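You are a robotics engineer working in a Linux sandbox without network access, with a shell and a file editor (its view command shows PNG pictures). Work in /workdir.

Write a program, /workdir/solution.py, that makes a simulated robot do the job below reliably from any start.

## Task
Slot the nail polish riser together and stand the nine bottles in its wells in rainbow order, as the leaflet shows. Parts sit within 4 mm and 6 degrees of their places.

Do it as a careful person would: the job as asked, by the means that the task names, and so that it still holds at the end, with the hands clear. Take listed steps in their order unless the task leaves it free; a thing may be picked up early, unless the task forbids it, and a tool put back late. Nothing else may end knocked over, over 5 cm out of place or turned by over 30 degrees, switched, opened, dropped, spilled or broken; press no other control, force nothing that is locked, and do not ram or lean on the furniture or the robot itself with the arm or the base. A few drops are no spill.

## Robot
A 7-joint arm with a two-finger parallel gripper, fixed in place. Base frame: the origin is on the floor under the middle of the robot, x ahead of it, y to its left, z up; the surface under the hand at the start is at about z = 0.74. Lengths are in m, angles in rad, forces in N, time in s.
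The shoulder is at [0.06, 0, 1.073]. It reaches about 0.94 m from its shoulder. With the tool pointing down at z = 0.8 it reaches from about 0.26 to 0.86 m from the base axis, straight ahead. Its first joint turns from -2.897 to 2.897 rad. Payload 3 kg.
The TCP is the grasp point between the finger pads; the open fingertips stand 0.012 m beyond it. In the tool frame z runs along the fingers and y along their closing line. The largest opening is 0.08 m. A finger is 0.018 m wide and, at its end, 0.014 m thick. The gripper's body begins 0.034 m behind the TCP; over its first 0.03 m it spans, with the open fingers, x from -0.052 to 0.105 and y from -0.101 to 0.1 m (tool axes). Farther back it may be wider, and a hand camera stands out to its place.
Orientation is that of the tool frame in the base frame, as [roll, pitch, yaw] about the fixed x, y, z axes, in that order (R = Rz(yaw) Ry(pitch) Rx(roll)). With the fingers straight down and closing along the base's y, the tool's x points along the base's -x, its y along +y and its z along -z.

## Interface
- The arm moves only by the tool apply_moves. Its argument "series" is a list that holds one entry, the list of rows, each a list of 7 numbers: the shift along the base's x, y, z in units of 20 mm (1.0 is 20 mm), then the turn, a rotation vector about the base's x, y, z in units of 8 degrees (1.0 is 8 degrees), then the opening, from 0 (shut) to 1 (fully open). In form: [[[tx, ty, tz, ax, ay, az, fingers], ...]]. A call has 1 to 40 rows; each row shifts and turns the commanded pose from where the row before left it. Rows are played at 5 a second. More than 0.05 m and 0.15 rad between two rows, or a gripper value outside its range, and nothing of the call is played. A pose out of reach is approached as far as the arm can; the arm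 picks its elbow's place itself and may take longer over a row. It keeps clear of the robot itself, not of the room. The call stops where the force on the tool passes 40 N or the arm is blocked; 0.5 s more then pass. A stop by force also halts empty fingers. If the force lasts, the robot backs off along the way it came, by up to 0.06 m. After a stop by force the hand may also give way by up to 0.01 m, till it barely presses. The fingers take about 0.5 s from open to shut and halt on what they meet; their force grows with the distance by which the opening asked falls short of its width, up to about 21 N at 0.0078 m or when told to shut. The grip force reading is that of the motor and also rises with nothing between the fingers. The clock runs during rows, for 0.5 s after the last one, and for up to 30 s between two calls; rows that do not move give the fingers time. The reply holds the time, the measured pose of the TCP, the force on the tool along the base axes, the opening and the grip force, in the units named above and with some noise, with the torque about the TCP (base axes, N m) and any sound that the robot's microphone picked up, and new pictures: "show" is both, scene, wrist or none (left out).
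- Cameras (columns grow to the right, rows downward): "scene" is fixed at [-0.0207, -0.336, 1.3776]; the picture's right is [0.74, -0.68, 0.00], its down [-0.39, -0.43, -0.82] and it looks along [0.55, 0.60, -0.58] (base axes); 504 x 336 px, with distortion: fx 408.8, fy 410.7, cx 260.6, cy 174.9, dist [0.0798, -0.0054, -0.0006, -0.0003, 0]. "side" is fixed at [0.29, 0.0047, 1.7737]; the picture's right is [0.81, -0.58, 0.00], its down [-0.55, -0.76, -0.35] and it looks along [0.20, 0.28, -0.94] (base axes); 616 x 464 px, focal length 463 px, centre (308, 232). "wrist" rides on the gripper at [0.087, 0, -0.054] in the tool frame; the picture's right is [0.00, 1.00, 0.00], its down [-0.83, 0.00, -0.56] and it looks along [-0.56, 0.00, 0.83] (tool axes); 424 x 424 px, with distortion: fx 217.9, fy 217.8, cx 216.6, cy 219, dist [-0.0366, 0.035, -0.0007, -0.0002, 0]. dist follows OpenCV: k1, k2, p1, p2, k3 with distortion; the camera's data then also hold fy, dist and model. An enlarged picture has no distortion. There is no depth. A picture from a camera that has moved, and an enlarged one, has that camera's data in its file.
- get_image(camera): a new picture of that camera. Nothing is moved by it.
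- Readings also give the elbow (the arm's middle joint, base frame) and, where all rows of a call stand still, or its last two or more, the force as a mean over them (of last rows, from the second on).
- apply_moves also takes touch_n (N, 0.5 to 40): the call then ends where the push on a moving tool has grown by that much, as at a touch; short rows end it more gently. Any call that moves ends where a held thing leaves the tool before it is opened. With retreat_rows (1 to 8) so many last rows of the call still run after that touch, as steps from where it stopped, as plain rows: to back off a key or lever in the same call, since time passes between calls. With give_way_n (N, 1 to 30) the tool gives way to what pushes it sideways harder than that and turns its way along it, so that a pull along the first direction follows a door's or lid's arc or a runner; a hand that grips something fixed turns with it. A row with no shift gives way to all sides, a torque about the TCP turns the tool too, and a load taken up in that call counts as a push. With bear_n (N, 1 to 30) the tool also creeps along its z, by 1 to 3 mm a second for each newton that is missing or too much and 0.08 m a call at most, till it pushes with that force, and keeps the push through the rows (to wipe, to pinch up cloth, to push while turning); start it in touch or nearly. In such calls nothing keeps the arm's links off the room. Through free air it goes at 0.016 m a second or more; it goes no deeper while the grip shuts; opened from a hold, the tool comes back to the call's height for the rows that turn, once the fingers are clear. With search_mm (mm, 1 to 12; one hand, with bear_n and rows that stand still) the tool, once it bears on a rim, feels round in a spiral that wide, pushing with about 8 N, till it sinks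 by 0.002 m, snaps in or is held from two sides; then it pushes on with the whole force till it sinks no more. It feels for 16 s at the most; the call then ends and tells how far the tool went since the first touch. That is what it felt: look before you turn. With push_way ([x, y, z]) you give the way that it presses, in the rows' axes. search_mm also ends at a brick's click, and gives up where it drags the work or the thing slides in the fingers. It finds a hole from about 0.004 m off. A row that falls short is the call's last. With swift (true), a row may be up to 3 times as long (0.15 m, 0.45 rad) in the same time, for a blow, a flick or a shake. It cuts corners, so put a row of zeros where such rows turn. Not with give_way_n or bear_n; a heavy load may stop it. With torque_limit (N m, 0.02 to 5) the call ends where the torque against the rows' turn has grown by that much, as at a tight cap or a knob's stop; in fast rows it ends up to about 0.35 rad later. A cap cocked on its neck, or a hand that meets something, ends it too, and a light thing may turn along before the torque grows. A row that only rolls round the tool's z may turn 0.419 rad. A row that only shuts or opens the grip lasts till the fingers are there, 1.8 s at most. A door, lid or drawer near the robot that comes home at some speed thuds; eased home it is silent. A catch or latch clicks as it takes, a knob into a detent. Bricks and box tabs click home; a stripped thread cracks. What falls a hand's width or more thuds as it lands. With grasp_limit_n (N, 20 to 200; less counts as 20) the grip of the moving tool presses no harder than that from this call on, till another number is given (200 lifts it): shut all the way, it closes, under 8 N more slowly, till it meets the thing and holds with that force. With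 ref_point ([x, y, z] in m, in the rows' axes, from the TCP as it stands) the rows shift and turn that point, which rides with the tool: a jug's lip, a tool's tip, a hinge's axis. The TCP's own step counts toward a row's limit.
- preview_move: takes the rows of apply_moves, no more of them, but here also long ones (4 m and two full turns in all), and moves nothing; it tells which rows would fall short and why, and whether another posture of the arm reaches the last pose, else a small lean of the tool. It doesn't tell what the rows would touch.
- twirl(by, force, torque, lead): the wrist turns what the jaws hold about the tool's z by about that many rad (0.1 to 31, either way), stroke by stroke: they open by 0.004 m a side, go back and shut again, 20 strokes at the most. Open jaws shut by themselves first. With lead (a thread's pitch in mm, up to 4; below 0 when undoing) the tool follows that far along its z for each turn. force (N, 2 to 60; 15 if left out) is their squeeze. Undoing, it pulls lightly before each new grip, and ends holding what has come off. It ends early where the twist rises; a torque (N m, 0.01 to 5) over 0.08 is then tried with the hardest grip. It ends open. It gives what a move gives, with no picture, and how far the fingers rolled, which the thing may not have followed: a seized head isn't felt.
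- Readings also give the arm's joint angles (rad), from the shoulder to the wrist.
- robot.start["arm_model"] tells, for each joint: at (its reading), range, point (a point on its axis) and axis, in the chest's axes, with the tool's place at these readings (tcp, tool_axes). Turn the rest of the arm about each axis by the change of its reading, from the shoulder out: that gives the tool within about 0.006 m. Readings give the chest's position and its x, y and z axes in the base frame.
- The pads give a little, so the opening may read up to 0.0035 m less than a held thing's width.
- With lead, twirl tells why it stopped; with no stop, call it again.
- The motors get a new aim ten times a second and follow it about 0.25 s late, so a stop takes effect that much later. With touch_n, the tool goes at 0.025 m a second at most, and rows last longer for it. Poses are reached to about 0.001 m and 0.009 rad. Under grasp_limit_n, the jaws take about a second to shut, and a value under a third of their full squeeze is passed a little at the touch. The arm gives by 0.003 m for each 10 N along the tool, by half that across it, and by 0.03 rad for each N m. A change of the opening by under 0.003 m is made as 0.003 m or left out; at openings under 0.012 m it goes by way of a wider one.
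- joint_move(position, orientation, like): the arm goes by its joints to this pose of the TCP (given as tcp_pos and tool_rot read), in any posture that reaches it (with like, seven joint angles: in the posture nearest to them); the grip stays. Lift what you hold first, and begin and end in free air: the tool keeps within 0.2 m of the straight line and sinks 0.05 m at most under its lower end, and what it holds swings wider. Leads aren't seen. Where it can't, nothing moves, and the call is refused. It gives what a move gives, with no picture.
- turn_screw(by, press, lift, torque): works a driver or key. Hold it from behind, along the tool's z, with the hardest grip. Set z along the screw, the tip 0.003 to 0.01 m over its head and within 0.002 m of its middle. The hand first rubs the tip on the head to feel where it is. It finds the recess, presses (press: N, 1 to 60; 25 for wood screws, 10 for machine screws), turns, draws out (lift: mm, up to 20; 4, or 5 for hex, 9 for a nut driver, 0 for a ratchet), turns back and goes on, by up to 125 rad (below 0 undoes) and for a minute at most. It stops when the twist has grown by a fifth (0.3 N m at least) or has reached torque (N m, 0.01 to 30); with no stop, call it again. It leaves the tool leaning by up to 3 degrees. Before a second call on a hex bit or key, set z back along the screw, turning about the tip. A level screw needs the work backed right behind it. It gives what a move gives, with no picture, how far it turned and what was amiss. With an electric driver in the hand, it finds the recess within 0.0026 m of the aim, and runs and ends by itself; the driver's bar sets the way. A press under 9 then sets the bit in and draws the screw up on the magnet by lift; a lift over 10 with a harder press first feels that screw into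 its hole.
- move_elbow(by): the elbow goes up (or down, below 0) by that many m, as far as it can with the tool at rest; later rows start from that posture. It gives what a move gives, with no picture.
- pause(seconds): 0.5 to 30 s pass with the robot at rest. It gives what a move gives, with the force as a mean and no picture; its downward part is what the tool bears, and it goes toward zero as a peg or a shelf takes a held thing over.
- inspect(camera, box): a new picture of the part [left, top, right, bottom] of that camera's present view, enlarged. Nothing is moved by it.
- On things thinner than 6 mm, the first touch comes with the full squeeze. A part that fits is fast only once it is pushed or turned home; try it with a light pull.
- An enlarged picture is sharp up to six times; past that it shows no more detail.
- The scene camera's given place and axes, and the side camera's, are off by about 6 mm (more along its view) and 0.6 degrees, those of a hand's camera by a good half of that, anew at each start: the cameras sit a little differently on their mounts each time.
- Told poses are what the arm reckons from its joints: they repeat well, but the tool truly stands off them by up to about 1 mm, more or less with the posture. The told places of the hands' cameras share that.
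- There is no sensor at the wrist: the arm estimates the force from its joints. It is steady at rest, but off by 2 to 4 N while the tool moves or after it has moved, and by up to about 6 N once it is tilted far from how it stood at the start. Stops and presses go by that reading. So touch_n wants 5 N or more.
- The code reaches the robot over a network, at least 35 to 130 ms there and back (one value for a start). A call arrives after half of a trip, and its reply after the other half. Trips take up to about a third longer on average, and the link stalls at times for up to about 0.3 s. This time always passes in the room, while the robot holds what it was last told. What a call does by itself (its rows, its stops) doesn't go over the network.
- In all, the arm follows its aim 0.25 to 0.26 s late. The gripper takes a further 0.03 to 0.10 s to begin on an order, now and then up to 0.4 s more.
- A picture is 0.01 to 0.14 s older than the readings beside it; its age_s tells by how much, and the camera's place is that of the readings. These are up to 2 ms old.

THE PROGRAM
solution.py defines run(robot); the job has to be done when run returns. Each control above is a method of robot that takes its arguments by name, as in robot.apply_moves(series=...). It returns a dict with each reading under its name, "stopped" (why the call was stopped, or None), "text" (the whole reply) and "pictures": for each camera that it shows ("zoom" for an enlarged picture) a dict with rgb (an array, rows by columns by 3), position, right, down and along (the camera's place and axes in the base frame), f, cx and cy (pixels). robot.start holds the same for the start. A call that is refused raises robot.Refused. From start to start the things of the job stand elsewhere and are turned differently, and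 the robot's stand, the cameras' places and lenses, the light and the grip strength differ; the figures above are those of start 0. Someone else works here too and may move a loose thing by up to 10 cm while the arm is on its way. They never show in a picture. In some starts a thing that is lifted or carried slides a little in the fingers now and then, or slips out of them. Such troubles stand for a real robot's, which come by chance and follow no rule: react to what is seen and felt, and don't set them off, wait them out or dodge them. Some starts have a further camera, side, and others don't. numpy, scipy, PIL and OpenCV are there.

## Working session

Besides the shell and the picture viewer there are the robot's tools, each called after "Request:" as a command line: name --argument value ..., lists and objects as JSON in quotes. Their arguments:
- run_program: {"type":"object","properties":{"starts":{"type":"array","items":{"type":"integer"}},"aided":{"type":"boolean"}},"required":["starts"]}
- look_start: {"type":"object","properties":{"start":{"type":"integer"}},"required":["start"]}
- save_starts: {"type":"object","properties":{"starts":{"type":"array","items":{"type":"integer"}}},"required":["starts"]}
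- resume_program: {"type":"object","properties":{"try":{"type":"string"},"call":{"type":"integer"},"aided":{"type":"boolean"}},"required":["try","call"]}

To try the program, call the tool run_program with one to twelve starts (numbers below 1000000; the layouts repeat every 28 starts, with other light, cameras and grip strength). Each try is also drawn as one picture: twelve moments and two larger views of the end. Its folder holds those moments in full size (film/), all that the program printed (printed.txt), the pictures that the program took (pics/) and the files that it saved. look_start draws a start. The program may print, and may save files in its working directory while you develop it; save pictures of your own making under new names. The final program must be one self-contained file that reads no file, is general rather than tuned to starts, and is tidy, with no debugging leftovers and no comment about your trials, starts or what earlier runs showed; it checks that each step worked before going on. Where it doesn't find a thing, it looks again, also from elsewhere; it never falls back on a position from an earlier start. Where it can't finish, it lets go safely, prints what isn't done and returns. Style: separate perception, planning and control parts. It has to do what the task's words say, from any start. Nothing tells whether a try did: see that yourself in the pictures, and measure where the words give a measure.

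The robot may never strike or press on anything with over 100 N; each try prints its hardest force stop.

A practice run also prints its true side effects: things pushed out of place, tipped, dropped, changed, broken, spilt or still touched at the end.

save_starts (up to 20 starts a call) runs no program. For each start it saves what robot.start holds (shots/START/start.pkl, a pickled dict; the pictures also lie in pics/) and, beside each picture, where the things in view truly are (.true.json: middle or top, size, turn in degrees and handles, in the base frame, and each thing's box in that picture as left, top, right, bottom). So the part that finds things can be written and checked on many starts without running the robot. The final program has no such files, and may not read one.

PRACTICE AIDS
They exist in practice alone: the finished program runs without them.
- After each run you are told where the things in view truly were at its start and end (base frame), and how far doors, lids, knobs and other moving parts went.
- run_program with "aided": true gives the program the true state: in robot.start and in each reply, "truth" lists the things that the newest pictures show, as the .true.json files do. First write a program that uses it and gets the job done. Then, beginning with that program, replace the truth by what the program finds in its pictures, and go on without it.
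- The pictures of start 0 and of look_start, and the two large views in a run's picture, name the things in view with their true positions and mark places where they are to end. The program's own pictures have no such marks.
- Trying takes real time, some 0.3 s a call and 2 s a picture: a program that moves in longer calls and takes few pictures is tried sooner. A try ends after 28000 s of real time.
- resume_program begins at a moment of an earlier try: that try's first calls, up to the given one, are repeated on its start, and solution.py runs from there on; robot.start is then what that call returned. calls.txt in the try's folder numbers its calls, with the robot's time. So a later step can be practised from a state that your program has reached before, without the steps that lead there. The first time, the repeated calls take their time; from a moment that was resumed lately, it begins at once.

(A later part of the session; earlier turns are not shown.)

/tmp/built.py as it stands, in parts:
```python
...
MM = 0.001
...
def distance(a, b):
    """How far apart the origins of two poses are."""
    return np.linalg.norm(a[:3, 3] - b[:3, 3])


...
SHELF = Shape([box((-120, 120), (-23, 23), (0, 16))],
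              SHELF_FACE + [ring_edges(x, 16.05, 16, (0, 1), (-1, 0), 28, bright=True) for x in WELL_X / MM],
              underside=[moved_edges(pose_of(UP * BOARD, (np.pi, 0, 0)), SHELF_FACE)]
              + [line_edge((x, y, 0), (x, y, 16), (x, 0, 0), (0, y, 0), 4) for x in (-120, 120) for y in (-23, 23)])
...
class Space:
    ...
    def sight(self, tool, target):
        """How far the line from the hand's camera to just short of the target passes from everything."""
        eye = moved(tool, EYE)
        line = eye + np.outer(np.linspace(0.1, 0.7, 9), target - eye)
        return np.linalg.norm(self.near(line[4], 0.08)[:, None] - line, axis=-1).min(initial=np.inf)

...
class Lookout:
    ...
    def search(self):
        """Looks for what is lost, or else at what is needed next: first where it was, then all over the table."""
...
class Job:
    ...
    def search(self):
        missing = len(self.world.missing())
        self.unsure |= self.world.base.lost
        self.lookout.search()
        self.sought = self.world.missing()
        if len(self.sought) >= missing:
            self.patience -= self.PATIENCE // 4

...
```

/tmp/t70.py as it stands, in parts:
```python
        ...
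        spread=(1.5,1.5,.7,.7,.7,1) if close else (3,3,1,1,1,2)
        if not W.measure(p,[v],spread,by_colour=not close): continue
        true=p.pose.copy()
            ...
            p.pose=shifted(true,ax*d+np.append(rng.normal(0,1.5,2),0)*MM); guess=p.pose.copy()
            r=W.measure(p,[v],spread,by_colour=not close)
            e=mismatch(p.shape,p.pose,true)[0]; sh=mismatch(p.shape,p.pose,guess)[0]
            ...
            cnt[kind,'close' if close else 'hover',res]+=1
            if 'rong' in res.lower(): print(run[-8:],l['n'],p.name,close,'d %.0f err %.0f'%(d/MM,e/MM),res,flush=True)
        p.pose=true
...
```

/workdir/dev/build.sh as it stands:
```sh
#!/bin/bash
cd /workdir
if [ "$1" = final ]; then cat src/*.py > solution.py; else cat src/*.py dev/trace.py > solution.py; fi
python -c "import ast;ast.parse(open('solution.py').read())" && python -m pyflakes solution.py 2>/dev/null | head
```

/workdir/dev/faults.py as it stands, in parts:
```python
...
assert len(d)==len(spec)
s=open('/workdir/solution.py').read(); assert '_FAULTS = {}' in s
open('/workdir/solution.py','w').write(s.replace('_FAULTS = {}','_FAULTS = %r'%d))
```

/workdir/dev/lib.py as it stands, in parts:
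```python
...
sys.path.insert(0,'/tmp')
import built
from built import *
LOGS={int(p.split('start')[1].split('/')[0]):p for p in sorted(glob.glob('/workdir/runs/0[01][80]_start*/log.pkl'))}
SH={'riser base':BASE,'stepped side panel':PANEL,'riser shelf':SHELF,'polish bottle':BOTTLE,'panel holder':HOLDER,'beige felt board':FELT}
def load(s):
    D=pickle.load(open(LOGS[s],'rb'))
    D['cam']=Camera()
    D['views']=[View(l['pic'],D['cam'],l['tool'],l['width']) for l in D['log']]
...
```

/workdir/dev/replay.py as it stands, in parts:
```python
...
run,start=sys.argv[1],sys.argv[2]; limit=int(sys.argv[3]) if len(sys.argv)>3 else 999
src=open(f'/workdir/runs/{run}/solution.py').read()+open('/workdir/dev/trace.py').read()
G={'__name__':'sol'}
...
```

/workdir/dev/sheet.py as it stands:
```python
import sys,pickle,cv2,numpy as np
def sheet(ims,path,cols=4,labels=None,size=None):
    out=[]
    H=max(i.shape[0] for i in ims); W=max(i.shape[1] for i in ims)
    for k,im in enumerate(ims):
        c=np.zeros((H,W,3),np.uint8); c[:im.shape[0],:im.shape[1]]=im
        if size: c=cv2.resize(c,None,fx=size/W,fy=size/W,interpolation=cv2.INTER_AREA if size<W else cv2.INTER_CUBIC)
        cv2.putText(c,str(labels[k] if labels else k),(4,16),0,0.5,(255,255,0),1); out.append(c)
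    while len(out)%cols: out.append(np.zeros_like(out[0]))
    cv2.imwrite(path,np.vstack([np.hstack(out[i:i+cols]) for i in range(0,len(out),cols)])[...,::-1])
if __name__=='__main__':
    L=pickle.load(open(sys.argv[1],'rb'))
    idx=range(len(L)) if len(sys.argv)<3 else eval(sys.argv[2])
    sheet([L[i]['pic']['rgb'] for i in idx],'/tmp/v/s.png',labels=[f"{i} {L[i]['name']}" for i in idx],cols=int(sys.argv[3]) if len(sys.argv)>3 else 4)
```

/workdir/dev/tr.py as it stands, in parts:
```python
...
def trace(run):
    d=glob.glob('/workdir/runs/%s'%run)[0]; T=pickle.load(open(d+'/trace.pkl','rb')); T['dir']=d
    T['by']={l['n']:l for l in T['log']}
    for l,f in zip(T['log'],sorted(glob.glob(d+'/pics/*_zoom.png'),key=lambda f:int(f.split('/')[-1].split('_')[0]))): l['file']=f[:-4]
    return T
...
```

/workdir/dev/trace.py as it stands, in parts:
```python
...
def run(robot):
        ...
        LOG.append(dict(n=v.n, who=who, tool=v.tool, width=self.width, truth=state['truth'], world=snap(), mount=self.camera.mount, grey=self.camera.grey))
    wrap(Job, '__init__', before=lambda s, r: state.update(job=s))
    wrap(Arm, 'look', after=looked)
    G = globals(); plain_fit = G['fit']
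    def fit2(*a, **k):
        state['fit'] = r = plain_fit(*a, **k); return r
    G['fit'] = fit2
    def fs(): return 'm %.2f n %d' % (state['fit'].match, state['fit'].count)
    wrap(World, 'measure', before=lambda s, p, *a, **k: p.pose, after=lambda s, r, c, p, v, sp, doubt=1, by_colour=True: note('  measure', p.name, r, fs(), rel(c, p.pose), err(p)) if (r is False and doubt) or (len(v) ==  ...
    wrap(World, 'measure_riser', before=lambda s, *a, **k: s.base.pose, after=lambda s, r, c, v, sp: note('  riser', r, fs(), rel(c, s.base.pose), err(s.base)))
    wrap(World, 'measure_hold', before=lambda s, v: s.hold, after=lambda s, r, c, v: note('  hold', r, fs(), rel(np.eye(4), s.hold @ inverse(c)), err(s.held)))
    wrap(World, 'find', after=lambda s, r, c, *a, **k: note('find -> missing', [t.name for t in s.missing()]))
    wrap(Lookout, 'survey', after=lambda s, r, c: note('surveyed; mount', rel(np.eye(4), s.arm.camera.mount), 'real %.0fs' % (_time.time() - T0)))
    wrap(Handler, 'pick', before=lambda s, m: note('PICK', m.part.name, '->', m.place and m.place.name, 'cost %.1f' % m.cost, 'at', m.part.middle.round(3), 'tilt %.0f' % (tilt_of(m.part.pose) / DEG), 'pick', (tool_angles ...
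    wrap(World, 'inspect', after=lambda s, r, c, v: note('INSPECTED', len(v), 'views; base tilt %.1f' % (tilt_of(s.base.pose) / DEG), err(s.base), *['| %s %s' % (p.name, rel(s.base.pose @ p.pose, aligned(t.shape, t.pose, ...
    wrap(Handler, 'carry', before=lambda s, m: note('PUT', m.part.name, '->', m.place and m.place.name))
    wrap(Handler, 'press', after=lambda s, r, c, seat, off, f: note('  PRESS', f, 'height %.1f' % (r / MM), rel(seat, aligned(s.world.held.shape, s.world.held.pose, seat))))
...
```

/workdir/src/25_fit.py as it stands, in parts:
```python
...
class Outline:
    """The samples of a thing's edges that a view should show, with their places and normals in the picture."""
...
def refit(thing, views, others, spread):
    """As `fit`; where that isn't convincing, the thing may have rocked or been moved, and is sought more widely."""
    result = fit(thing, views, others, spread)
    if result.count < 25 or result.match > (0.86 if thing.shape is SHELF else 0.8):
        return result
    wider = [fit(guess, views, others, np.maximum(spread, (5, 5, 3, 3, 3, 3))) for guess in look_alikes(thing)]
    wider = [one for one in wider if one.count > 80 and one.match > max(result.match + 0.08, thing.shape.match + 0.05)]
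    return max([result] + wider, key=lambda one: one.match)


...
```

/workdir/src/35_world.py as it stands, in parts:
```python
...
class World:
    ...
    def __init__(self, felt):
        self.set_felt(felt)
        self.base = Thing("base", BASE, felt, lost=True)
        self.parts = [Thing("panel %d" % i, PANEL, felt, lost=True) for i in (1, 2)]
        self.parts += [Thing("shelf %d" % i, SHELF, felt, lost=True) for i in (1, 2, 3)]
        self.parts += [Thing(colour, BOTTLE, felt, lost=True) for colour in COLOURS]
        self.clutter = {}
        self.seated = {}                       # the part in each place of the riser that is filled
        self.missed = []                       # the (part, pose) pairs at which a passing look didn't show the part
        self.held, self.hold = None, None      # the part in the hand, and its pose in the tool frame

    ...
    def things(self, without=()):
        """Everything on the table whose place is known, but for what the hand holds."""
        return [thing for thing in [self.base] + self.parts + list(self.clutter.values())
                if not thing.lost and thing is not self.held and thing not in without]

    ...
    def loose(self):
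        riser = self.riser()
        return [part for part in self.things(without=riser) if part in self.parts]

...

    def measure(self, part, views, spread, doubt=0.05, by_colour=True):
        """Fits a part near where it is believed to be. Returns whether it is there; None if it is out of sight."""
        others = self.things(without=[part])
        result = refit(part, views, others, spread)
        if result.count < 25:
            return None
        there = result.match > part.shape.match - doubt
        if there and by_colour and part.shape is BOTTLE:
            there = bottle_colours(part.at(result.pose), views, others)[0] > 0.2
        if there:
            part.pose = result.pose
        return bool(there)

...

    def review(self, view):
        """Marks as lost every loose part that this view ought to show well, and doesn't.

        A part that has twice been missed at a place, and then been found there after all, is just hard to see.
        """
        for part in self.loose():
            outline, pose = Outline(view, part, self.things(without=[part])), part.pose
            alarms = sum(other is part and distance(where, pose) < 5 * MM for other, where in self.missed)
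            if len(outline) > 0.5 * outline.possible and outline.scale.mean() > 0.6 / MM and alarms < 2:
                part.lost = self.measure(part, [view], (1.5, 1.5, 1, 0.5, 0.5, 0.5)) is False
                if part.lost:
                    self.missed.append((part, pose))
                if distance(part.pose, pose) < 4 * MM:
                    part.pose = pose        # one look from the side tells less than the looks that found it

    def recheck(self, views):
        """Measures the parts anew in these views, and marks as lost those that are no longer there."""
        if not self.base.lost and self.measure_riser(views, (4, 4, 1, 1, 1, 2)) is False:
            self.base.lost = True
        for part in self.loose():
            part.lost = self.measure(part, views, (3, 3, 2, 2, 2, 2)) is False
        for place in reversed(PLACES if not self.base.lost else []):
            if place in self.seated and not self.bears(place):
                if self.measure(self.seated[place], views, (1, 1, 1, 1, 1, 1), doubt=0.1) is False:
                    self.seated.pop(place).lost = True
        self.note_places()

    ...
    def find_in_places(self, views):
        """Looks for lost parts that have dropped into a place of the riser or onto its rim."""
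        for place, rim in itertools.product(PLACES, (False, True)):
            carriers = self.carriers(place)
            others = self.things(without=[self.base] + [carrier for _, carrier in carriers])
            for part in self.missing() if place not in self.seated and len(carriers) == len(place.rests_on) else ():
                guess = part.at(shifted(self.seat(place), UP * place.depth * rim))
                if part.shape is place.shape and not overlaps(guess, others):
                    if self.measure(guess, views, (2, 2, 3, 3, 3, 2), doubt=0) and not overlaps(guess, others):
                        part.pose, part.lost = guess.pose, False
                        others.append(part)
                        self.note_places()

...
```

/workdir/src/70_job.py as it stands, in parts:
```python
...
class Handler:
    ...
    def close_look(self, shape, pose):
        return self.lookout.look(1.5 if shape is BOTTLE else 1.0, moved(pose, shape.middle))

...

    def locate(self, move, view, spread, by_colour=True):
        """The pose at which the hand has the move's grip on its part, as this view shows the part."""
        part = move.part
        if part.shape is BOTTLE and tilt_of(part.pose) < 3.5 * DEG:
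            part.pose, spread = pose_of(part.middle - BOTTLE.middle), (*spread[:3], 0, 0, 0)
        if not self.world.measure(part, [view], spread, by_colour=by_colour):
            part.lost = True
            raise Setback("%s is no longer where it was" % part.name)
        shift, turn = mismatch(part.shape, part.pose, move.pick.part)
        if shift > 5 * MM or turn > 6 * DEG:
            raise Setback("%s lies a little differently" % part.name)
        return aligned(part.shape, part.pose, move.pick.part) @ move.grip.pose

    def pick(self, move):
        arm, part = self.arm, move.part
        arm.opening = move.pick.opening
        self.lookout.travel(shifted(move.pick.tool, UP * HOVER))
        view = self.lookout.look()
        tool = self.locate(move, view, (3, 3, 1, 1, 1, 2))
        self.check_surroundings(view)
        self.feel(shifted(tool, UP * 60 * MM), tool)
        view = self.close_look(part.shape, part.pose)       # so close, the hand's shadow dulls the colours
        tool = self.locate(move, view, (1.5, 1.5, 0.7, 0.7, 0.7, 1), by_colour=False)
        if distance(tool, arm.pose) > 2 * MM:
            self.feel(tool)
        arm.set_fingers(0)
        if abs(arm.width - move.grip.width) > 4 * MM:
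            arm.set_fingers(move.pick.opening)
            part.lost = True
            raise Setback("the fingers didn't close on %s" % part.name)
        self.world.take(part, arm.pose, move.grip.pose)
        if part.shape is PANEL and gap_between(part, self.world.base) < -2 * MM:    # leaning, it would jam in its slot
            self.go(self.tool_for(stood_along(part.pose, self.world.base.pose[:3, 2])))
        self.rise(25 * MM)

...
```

```bash
cd /workdir; python - <<'E'
import glob,re,collections,numpy as np
D=collections.defaultdict(list)
for f in sorted(glob.glob('runs/0[23][0-9]_*/trace.txt')):
    L=open(f).read().split('\n')
    for i,l in enumerate(L):
        m=re.search(r'PICK (\w+)( \d)? ->.*tilt (\d+)',l)
        if not m: continue
        kind=m.group(1) if m.group(1) in('panel','shelf') else 'bottle'; k=0
        for l2 in L[i+1:i+6]:
            if 'PUT' in l2 or 'SETBACK' in l2 or 'PICK' in l2: break
            m2=re.search(r'measure %s%s True m (\S+)'%(m.group(1),m.group(2) or ''),l2)
            if m2: D[kind,'up' if int(m.group(3))<10 else 'fallen',('hover','close')[min(k,1)]].append(float(m2.group(1))); k+=1
for k in sorted(D): print(k,len(D[k]),np.sort(D[k])[:12],np.median(D[k]))
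E
cd dev; sed -i 's/^_src=.*/&/; s#open(./tmp/built.py.,.w.).write(_src)#_d="/tmp/b%d"%os.getpid(); os.makedirs(_d,exist_ok=True); open(_d+"/built.py","w").write(_src)#; s#^sys.path.insert(0,./tmp.)#sys.path.insert(0,_d)#' lib.py; sed -n 5,9p lib.py
python - <<'E'
s=open('/tmp/t70.py').read()
s=s.replace("rng=np","import built\n_r=built.refit\ndef rf(*a):\n    global last\n    last=_r(*a); return last\nbuilt.refit=rf\nrng=np",1).replace("res,flush=True)","res,'m %.2f'%last.match,flush=True)")
open('/tmp/t70.py','w').write(s)
E
(timeout 560 python /tmp/t70.py 0 > /tmp/t70_0.txt 2>&1 &); timeout 560 python /tmp/t70.py 1 > /tmp/t70_1.txt 2>&1; sleep 25; cat /tmp/t70_?.txt | grep "^start" | awk '{k=$3; if(k!="panel"&&k!="shelf")k="bottle"; print k,$(NF-2),$NF}' | sort | awk '{a[$1" "$2]=a[$1" "$2]" "$3} END{for(k in a)print k":"a[k]}'; grep -v "^start" /tmp/t70_0.txt
```

```text
('bottle', 'fallen', 'close') 13 [0.8  0.83 0.85 0.89 0.89 0.9  0.91 0.92 0.92 0.93 0.93 0.94] 0.91
('bottle', 'fallen', 'hover') 14 [0.83 0.84 0.9  0.9  0.9  0.9  0.91 0.92 0.92 0.94 0.94 0.95] 0.915
('bottle', 'up', 'close') 302 [0.67 0.69 0.7  0.71 0.72 0.72 0.72 0.72 0.73 0.73 0.73 0.74] 0.85
('bottle', 'up', 'hover') 303 [0.77 0.78 0.79 0.79 0.79 0.8  0.8  0.81 0.81 0.81 0.81 0.81] 0.91
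('panel', 'fallen', 'close') 1 [0.84] 0.84
('panel', 'fallen', 'hover') 1 [0.86] 0.86
('panel', 'up', 'close') 129 [0.76 0.78 0.78 0.78 0.79 0.79 0.79 0.79 0.8  0.8  0.8  0.81] 0.85
('panel', 'up', 'hover') 129 [0.67 0.69 0.7  0.7  0.73 0.74 0.74 0.76 0.76 0.77 0.77 0.78] 0.84
('shelf', 'fallen', 'close') 3 [0.93 0.97 0.99] 0.97
('shelf', 'fallen', 'hover') 3 [0.94 0.99 0.99] 0.99
('shelf', 'up', 'close') 154 [0.72 0.89 0.9  0.9  0.9  0.9  0.9  0.9  0.91 0.91 0.91 0.91] 0.96
('shelf', 'up', 'hover') 160 [0.88 0.9  0.92 0.92 0.92 0.93 0.93 0.93 0.93 0.93 0.93 0.94] 0.97
from sheet import sheet
_src=''.join(open(f).read() for f in sorted(glob.glob('/workdir/src/*.py')))
_d="/tmp/b%d"%os.getpid(); os.makedirs(_d,exist_ok=True); open(_d+"/built.py","w").write(_src)
sys.path.insert(0,_d)
import built
panel WRONG: 0.50 0.51 0.51 0.51 0.52 0.52 0.52 0.52 0.53 0.54 0.54 0.55 0.55 0.55 0.55 0.56 0.57 0.57 0.57 0.58 0.58 0.58 0.59 0.59 0.59 0.60 0.60 0.61 0.62 0.62 0.63 0.64 0.64 0.64 0.64 0.64 0.65 0.65 0.65 0.66 0.66 0.67 0.69 0.69 0.71 0.72 0.72
bottle WRONG: 0.48
bottle wrong-but-flagged: 0.62 0.64 0.75 0.84
shelf WRONG: 0.86 0.86 0.87
shelf wrong-but-flagged: 0.76 0.76 0.77 0.78 0.78 0.83 0.85 0.86 0.87
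panel wrong-but-flagged: 0.51 0.52 0.53 0.53 0.54 0.54 0.54 0.55 0.56 0.58 0.58 0.59 0.60 0.60 0.60 0.61 0.61 0.61 0.62 0.62 0.62 0.63 0.63 0.63 0.63 0.65 0.66 0.66 0.67 0.68 0.69 0.70 0.71 0.72 0.74
('bottle', 'close', 'found') 8
('bottle', 'close', 'rejected') 25
('bottle', 'close', 'wrong-but-flagged') 1
('bottle', 'hover', 'found') 6
('bottle', 'hover', 'rejected') 30
('bottle', 'hover', 'wrong-but-flagged') 2
('panel', 'close', 'WRONG') 13
('panel', 'close', 'found') 3
('panel', 'close', 'rejected') 25
('panel', 'close', 'wrong-but-flagged') 7
('panel', 'hover', 'WRONG') 12
('panel', 'hover', 'found') 1
('panel', 'hover', 'rejected') 18
('panel', 'hover', 'wrong-but-flagged') 17
('shelf', 'close', 'found') 83
('shelf', 'close', 'rejected') 11
('shelf', 'close', 'wrong-but-flagged') 1
('shelf', 'hover', 'WRONG') 3
('shelf', 'hover', 'found') 79
('shelf', 'hover', 'rejected') 18
('shelf', 'hover', 'wrong-but-flagged') 5
142.12239384651184
```

```bash
cat /tmp/t70_?.txt | grep "^start" | grep " True " | grep WRONG | awk '{print $3,$NF}' | sort | tr '\n' ' '; echo; cat /tmp/t70_?.txt | grep "shelf" | grep "^start"
```

```text
panel 0.50 panel 0.51 panel 0.51 panel 0.52 panel 0.52 panel 0.52 panel 0.52 panel 0.53 panel 0.54 panel 0.55 panel 0.55 panel 0.55 panel 0.56 panel 0.57 panel 0.57 panel 0.58 panel 0.58 panel 0.59 panel 0.60 panel 0.60 panel 0.62 panel 0.64 panel 0.67 panel 0.69 panel 0.69 purple 0.48 
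start137 82 shelf 2 False d 99 err 60 wrong-but-flagged m 0.85
start137 96 shelf 2 False d 66 err 60 WRONG m 0.86
start137 96 shelf 2 False d 52 err 60 wrong-but-flagged m 0.86
start137 114 shelf 1 True d -96 err 60 wrong-but-flagged m 0.76
start139 73 shelf 2 False d 87 err 60 wrong-but-flagged m 0.78
start150 68 shelf 1 False d 56 err 60 WRONG m 0.87
start150 68 shelf 1 False d 98 err 120 wrong-but-flagged m 0.78
start150 68 shelf 1 False d 69 err 60 wrong-but-flagged m 0.87
start150 88 shelf 2 False d 63 err 60 WRONG m 0.86
start143 86 shelf 3 True d -82 err 61 wrong-but-flagged m 0.77
start143 86 shelf 3 True d 23 err 60 wrong-but-flagged m 0.76
start143 106 shelf 1 True d 88 err 60 wrong-but-flagged m 0.83
```

```bash
cd /workdir; python - <<'E'
def sub(f,a,b):
    s=open(f).read(); assert s.count(a)==1,(f,a,s.count(a)); open(f,'w').write(s.replace(a,b))
W,J='src/35_world.py','src/70_job.py'
sub('src/25_fit.py','(0.86 if thing.shape is SHELF else 0.8)','(0.9 if thing.shape is SHELF else 0.8)')
sub(W,'''spread, doubt=0.05, by_colour=True):
        """Fits a part near where it is believed to be. Returns whether it is there; None if it is out of sight."""
''','''spread, margin=-0.05, by_colour=True):
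        """Fits a part near where it is believed to be. Returns whether it is there; None if it is out of sight.

        `margin`: by how much the fit has to be better than the least that a true one of its shape is.
        """
''')
sub(W,'part.shape.match - doubt','part.shape.match + margin')
sub(W,'doubt=0.1)','margin=-0.1)')
sub(W,'doubt=0)','margin=0)')
sub(W,'''        """Marks as lost every loose part that this view ought to show well, and doesn't.

        A part that has twice been missed at a place, and then been found there after all, is just hard to see.
        """
        for part in self.loose():
            outline, pose = Outline(view, part, self.things(without=[part])), part.pose
            alarms = sum(other is part and distance(where, pose) < 5 * MM for other, where in self.missed)
            if len(outline) > 0.5 * outline.possible and outline.scale.mean() > 0.6 / MM and alarms < 2:
                part.lost = self.measure(part, [view], (1.5, 1.5, 1, 0.5, 0.5, 0.5)) is False
                if part.lost:
                    self.missed.append((part, pose))
                if distance(part.pose, pose) < 4 * MM:
''','''        """Marks as lost every loose part that this view ought to show well, and doesn't."""
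        for part in self.loose():
            outline, pose = Outline(view, part, self.things(without=[part])), part.pose
            if len(outline) > 0.5 * outline.possible and outline.scale.mean() > 0.6 / MM and self.false_alarms(part) < 2:
                if self.measure(part, [view], (1.5, 1.5, 1, 0.5, 0.5, 0.5)) is False:
                    self.miss(part)
                elif distance(part.pose, pose) < 4 * MM:
''')
sub(W,'''    def review(self, view):
''','''    def miss(self, part):
        part.lost = True
        self.missed.append((part, part.pose))

    def false_alarms(self, part):
        """How often the part has been missed at the very place at which a search has found it since."""
        return sum(other is part and distance(pose, part.pose) < 5 * MM for other, pose in self.missed)

    def review(self, view):
''')
sub(W,"# the (part, pose) pairs at which a passing look didn't show the part","# the (part, pose) pairs at which a single look didn't show the part")
sub(J,'''    def locate(self, move, view, spread, by_colour=True):
        """The pose at which the hand has the move's grip on its part, as this view shows the part."""
        part = move.part
''','''    def locate(self, move, view, close):
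        """The pose at which the hand has the move's grip on its part, as this view shows the part.

        Seen from `close` by, its edges have to match very well, but the hand's shadow may dull its colours.
        """
        part, world = move.part, self.world
        spread = (1.5, 1.5, 0.7, 0.7, 0.7, 1) if close else (3, 3, 1, 1, 1, 2)
        margin = 0.15 if close and not world.false_alarms(part) else -0.05
''')
sub(J,'''        if not self.world.measure(part, [view], spread, by_colour=by_colour):
            part.lost = True
''','''        if not world.measure(part, [view], spread, margin, by_colour=not close):
            world.miss(part)
''')
sub(J,'self.locate(move, view, (3, 3, 1, 1, 1, 2))','self.locate(move, view, close=False)')
sub(J,'''        view = self.close_look(part.shape, part.pose)       # so close, the hand's shadow dulls the colours
        tool = self.locate(move, view, (1.5, 1.5, 0.7, 0.7, 0.7, 1), by_colour=False)
''','''        tool = self.locate(move, self.close_look(part.shape, part.pose), close=True)
''')
sub('dev/trace.py','doubt=1, by_colour=True: note','margin=1, by_colour=True: note')
sub('dev/trace.py','(r is False and doubt)','(r is False and margin)')
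import re
s=open('dev/trace.py').read(); s=re.sub(r'_FAULTS = .*','_FAULTS = {}',s,1); open('dev/trace.py','w').write(s)
s=open('/tmp/t70.py').read().replace("W.measure(p,[v],spread,by_colour=not close): continue","W.measure(p,[v],spread,.15 if close else -.05,by_colour=not close): print('TRUE REJECTED',run[-8:],l['n'],p.name,close,last.match); continue").replace("r=W.measure(p,[v],spread,by_colour","r=W.measure(p,[v],spread,.15 if close else -.05,by_colour")
open('/tmp/t70.py','w').write(s)
E
grep -n "doubt" src/*.py; cd dev; (timeout 560 python /tmp/t70.py 0 > /tmp/t70_0.txt 2>&1 &); timeout 560 python /tmp/t70.py 1 > /tmp/t70_1.txt 2>&1; sleep 25; grep -h "REJ\|^(" /tmp/t70_?.txt;  grep -h "^start.* True \|^start.*shelf" /tmp/t70_?.txt
```

```text
src/25_fit.py:132:    """Fits a thing to the views' edges. `spread`: its doubt along (mm) and about (degrees) the axes of `frame`."""
src/70_job.py:220:        """Puts the held part where it is to go. Returns whether the look from above leaves no doubt about it."""
('bottle', 'close', 'found') 8
('bottle', 'close', 'rejected') 26
('bottle', 'hover', 'found') 6
('bottle', 'hover', 'rejected') 30
('bottle', 'hover', 'wrong-but-flagged') 2
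('panel', 'close', 'found') 3
('panel', 'close', 'rejected') 45
('panel', 'hover', 'WRONG') 12
('panel', 'hover', 'found') 1
('panel', 'hover', 'rejected') 18
('panel', 'hover', 'wrong-but-flagged') 17
('shelf', 'close', 'found') 83
('shelf', 'close', 'rejected') 12
('shelf', 'hover', 'found') 84
('shelf', 'hover', 'rejected') 18
('shelf', 'hover', 'wrong-but-flagged') 3
TRUE REJECTED start153 66 shelf 2 True 0.04414374958504936
('bottle', 'close', 'found') 10
('bottle', 'close', 'rejected') 36
('bottle', 'hover', 'found') 8
('bottle', 'hover', 'rejected') 36
('panel', 'close', 'found') 3
('panel', 'close', 'rejected') 45
('panel', 'hover', 'WRONG') 10
('panel', 'hover', 'found') 7
('panel', 'hover', 'rejected') 22
('panel', 'hover', 'wrong-but-flagged') 9
('shelf', 'close', 'found') 76
('shelf', 'close', 'rejected') 14
('shelf', 'hover', 'found') 82
('shelf', 'hover', 'rejected') 13
start137 82 shelf 2 False d 99 err 60 wrong-but-flagged m 0.85
start139 73 shelf 2 False d 87 err 60 wrong-but-flagged m 0.78
start150 68 shelf 1 False d 98 err 120 wrong-but-flagged m 0.78<stdin>:73: DeprecationWarning: 'count' is passed as positional argument
```

```bash
cd /workdir; dev/build.sh final; md5sum solution.py; cp solution.py /tmp/final_034.py; awk 'length>130{print FILENAME": "FNR": "length}' solution.py; python - <<'E'
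import ast,re
s=open('solution.py').read(); t=ast.parse(s)
names=[n.name for n in ast.walk(t) if isinstance(n,(ast.FunctionDef,ast.ClassDef))]+[x.id for n in t.body if isinstance(n,ast.Assign) for tg in n.targets for x in ast.walk(tg) if isinstance(x,ast.Name)]
print('unused:',[n for n in set(names) if len(re.findall(r'\b'+n+r'\b',s))<2])
E
```

```text
2d5b370da7be42b171a106f478794278  solution.py
unused: ['run', '__len__']
```

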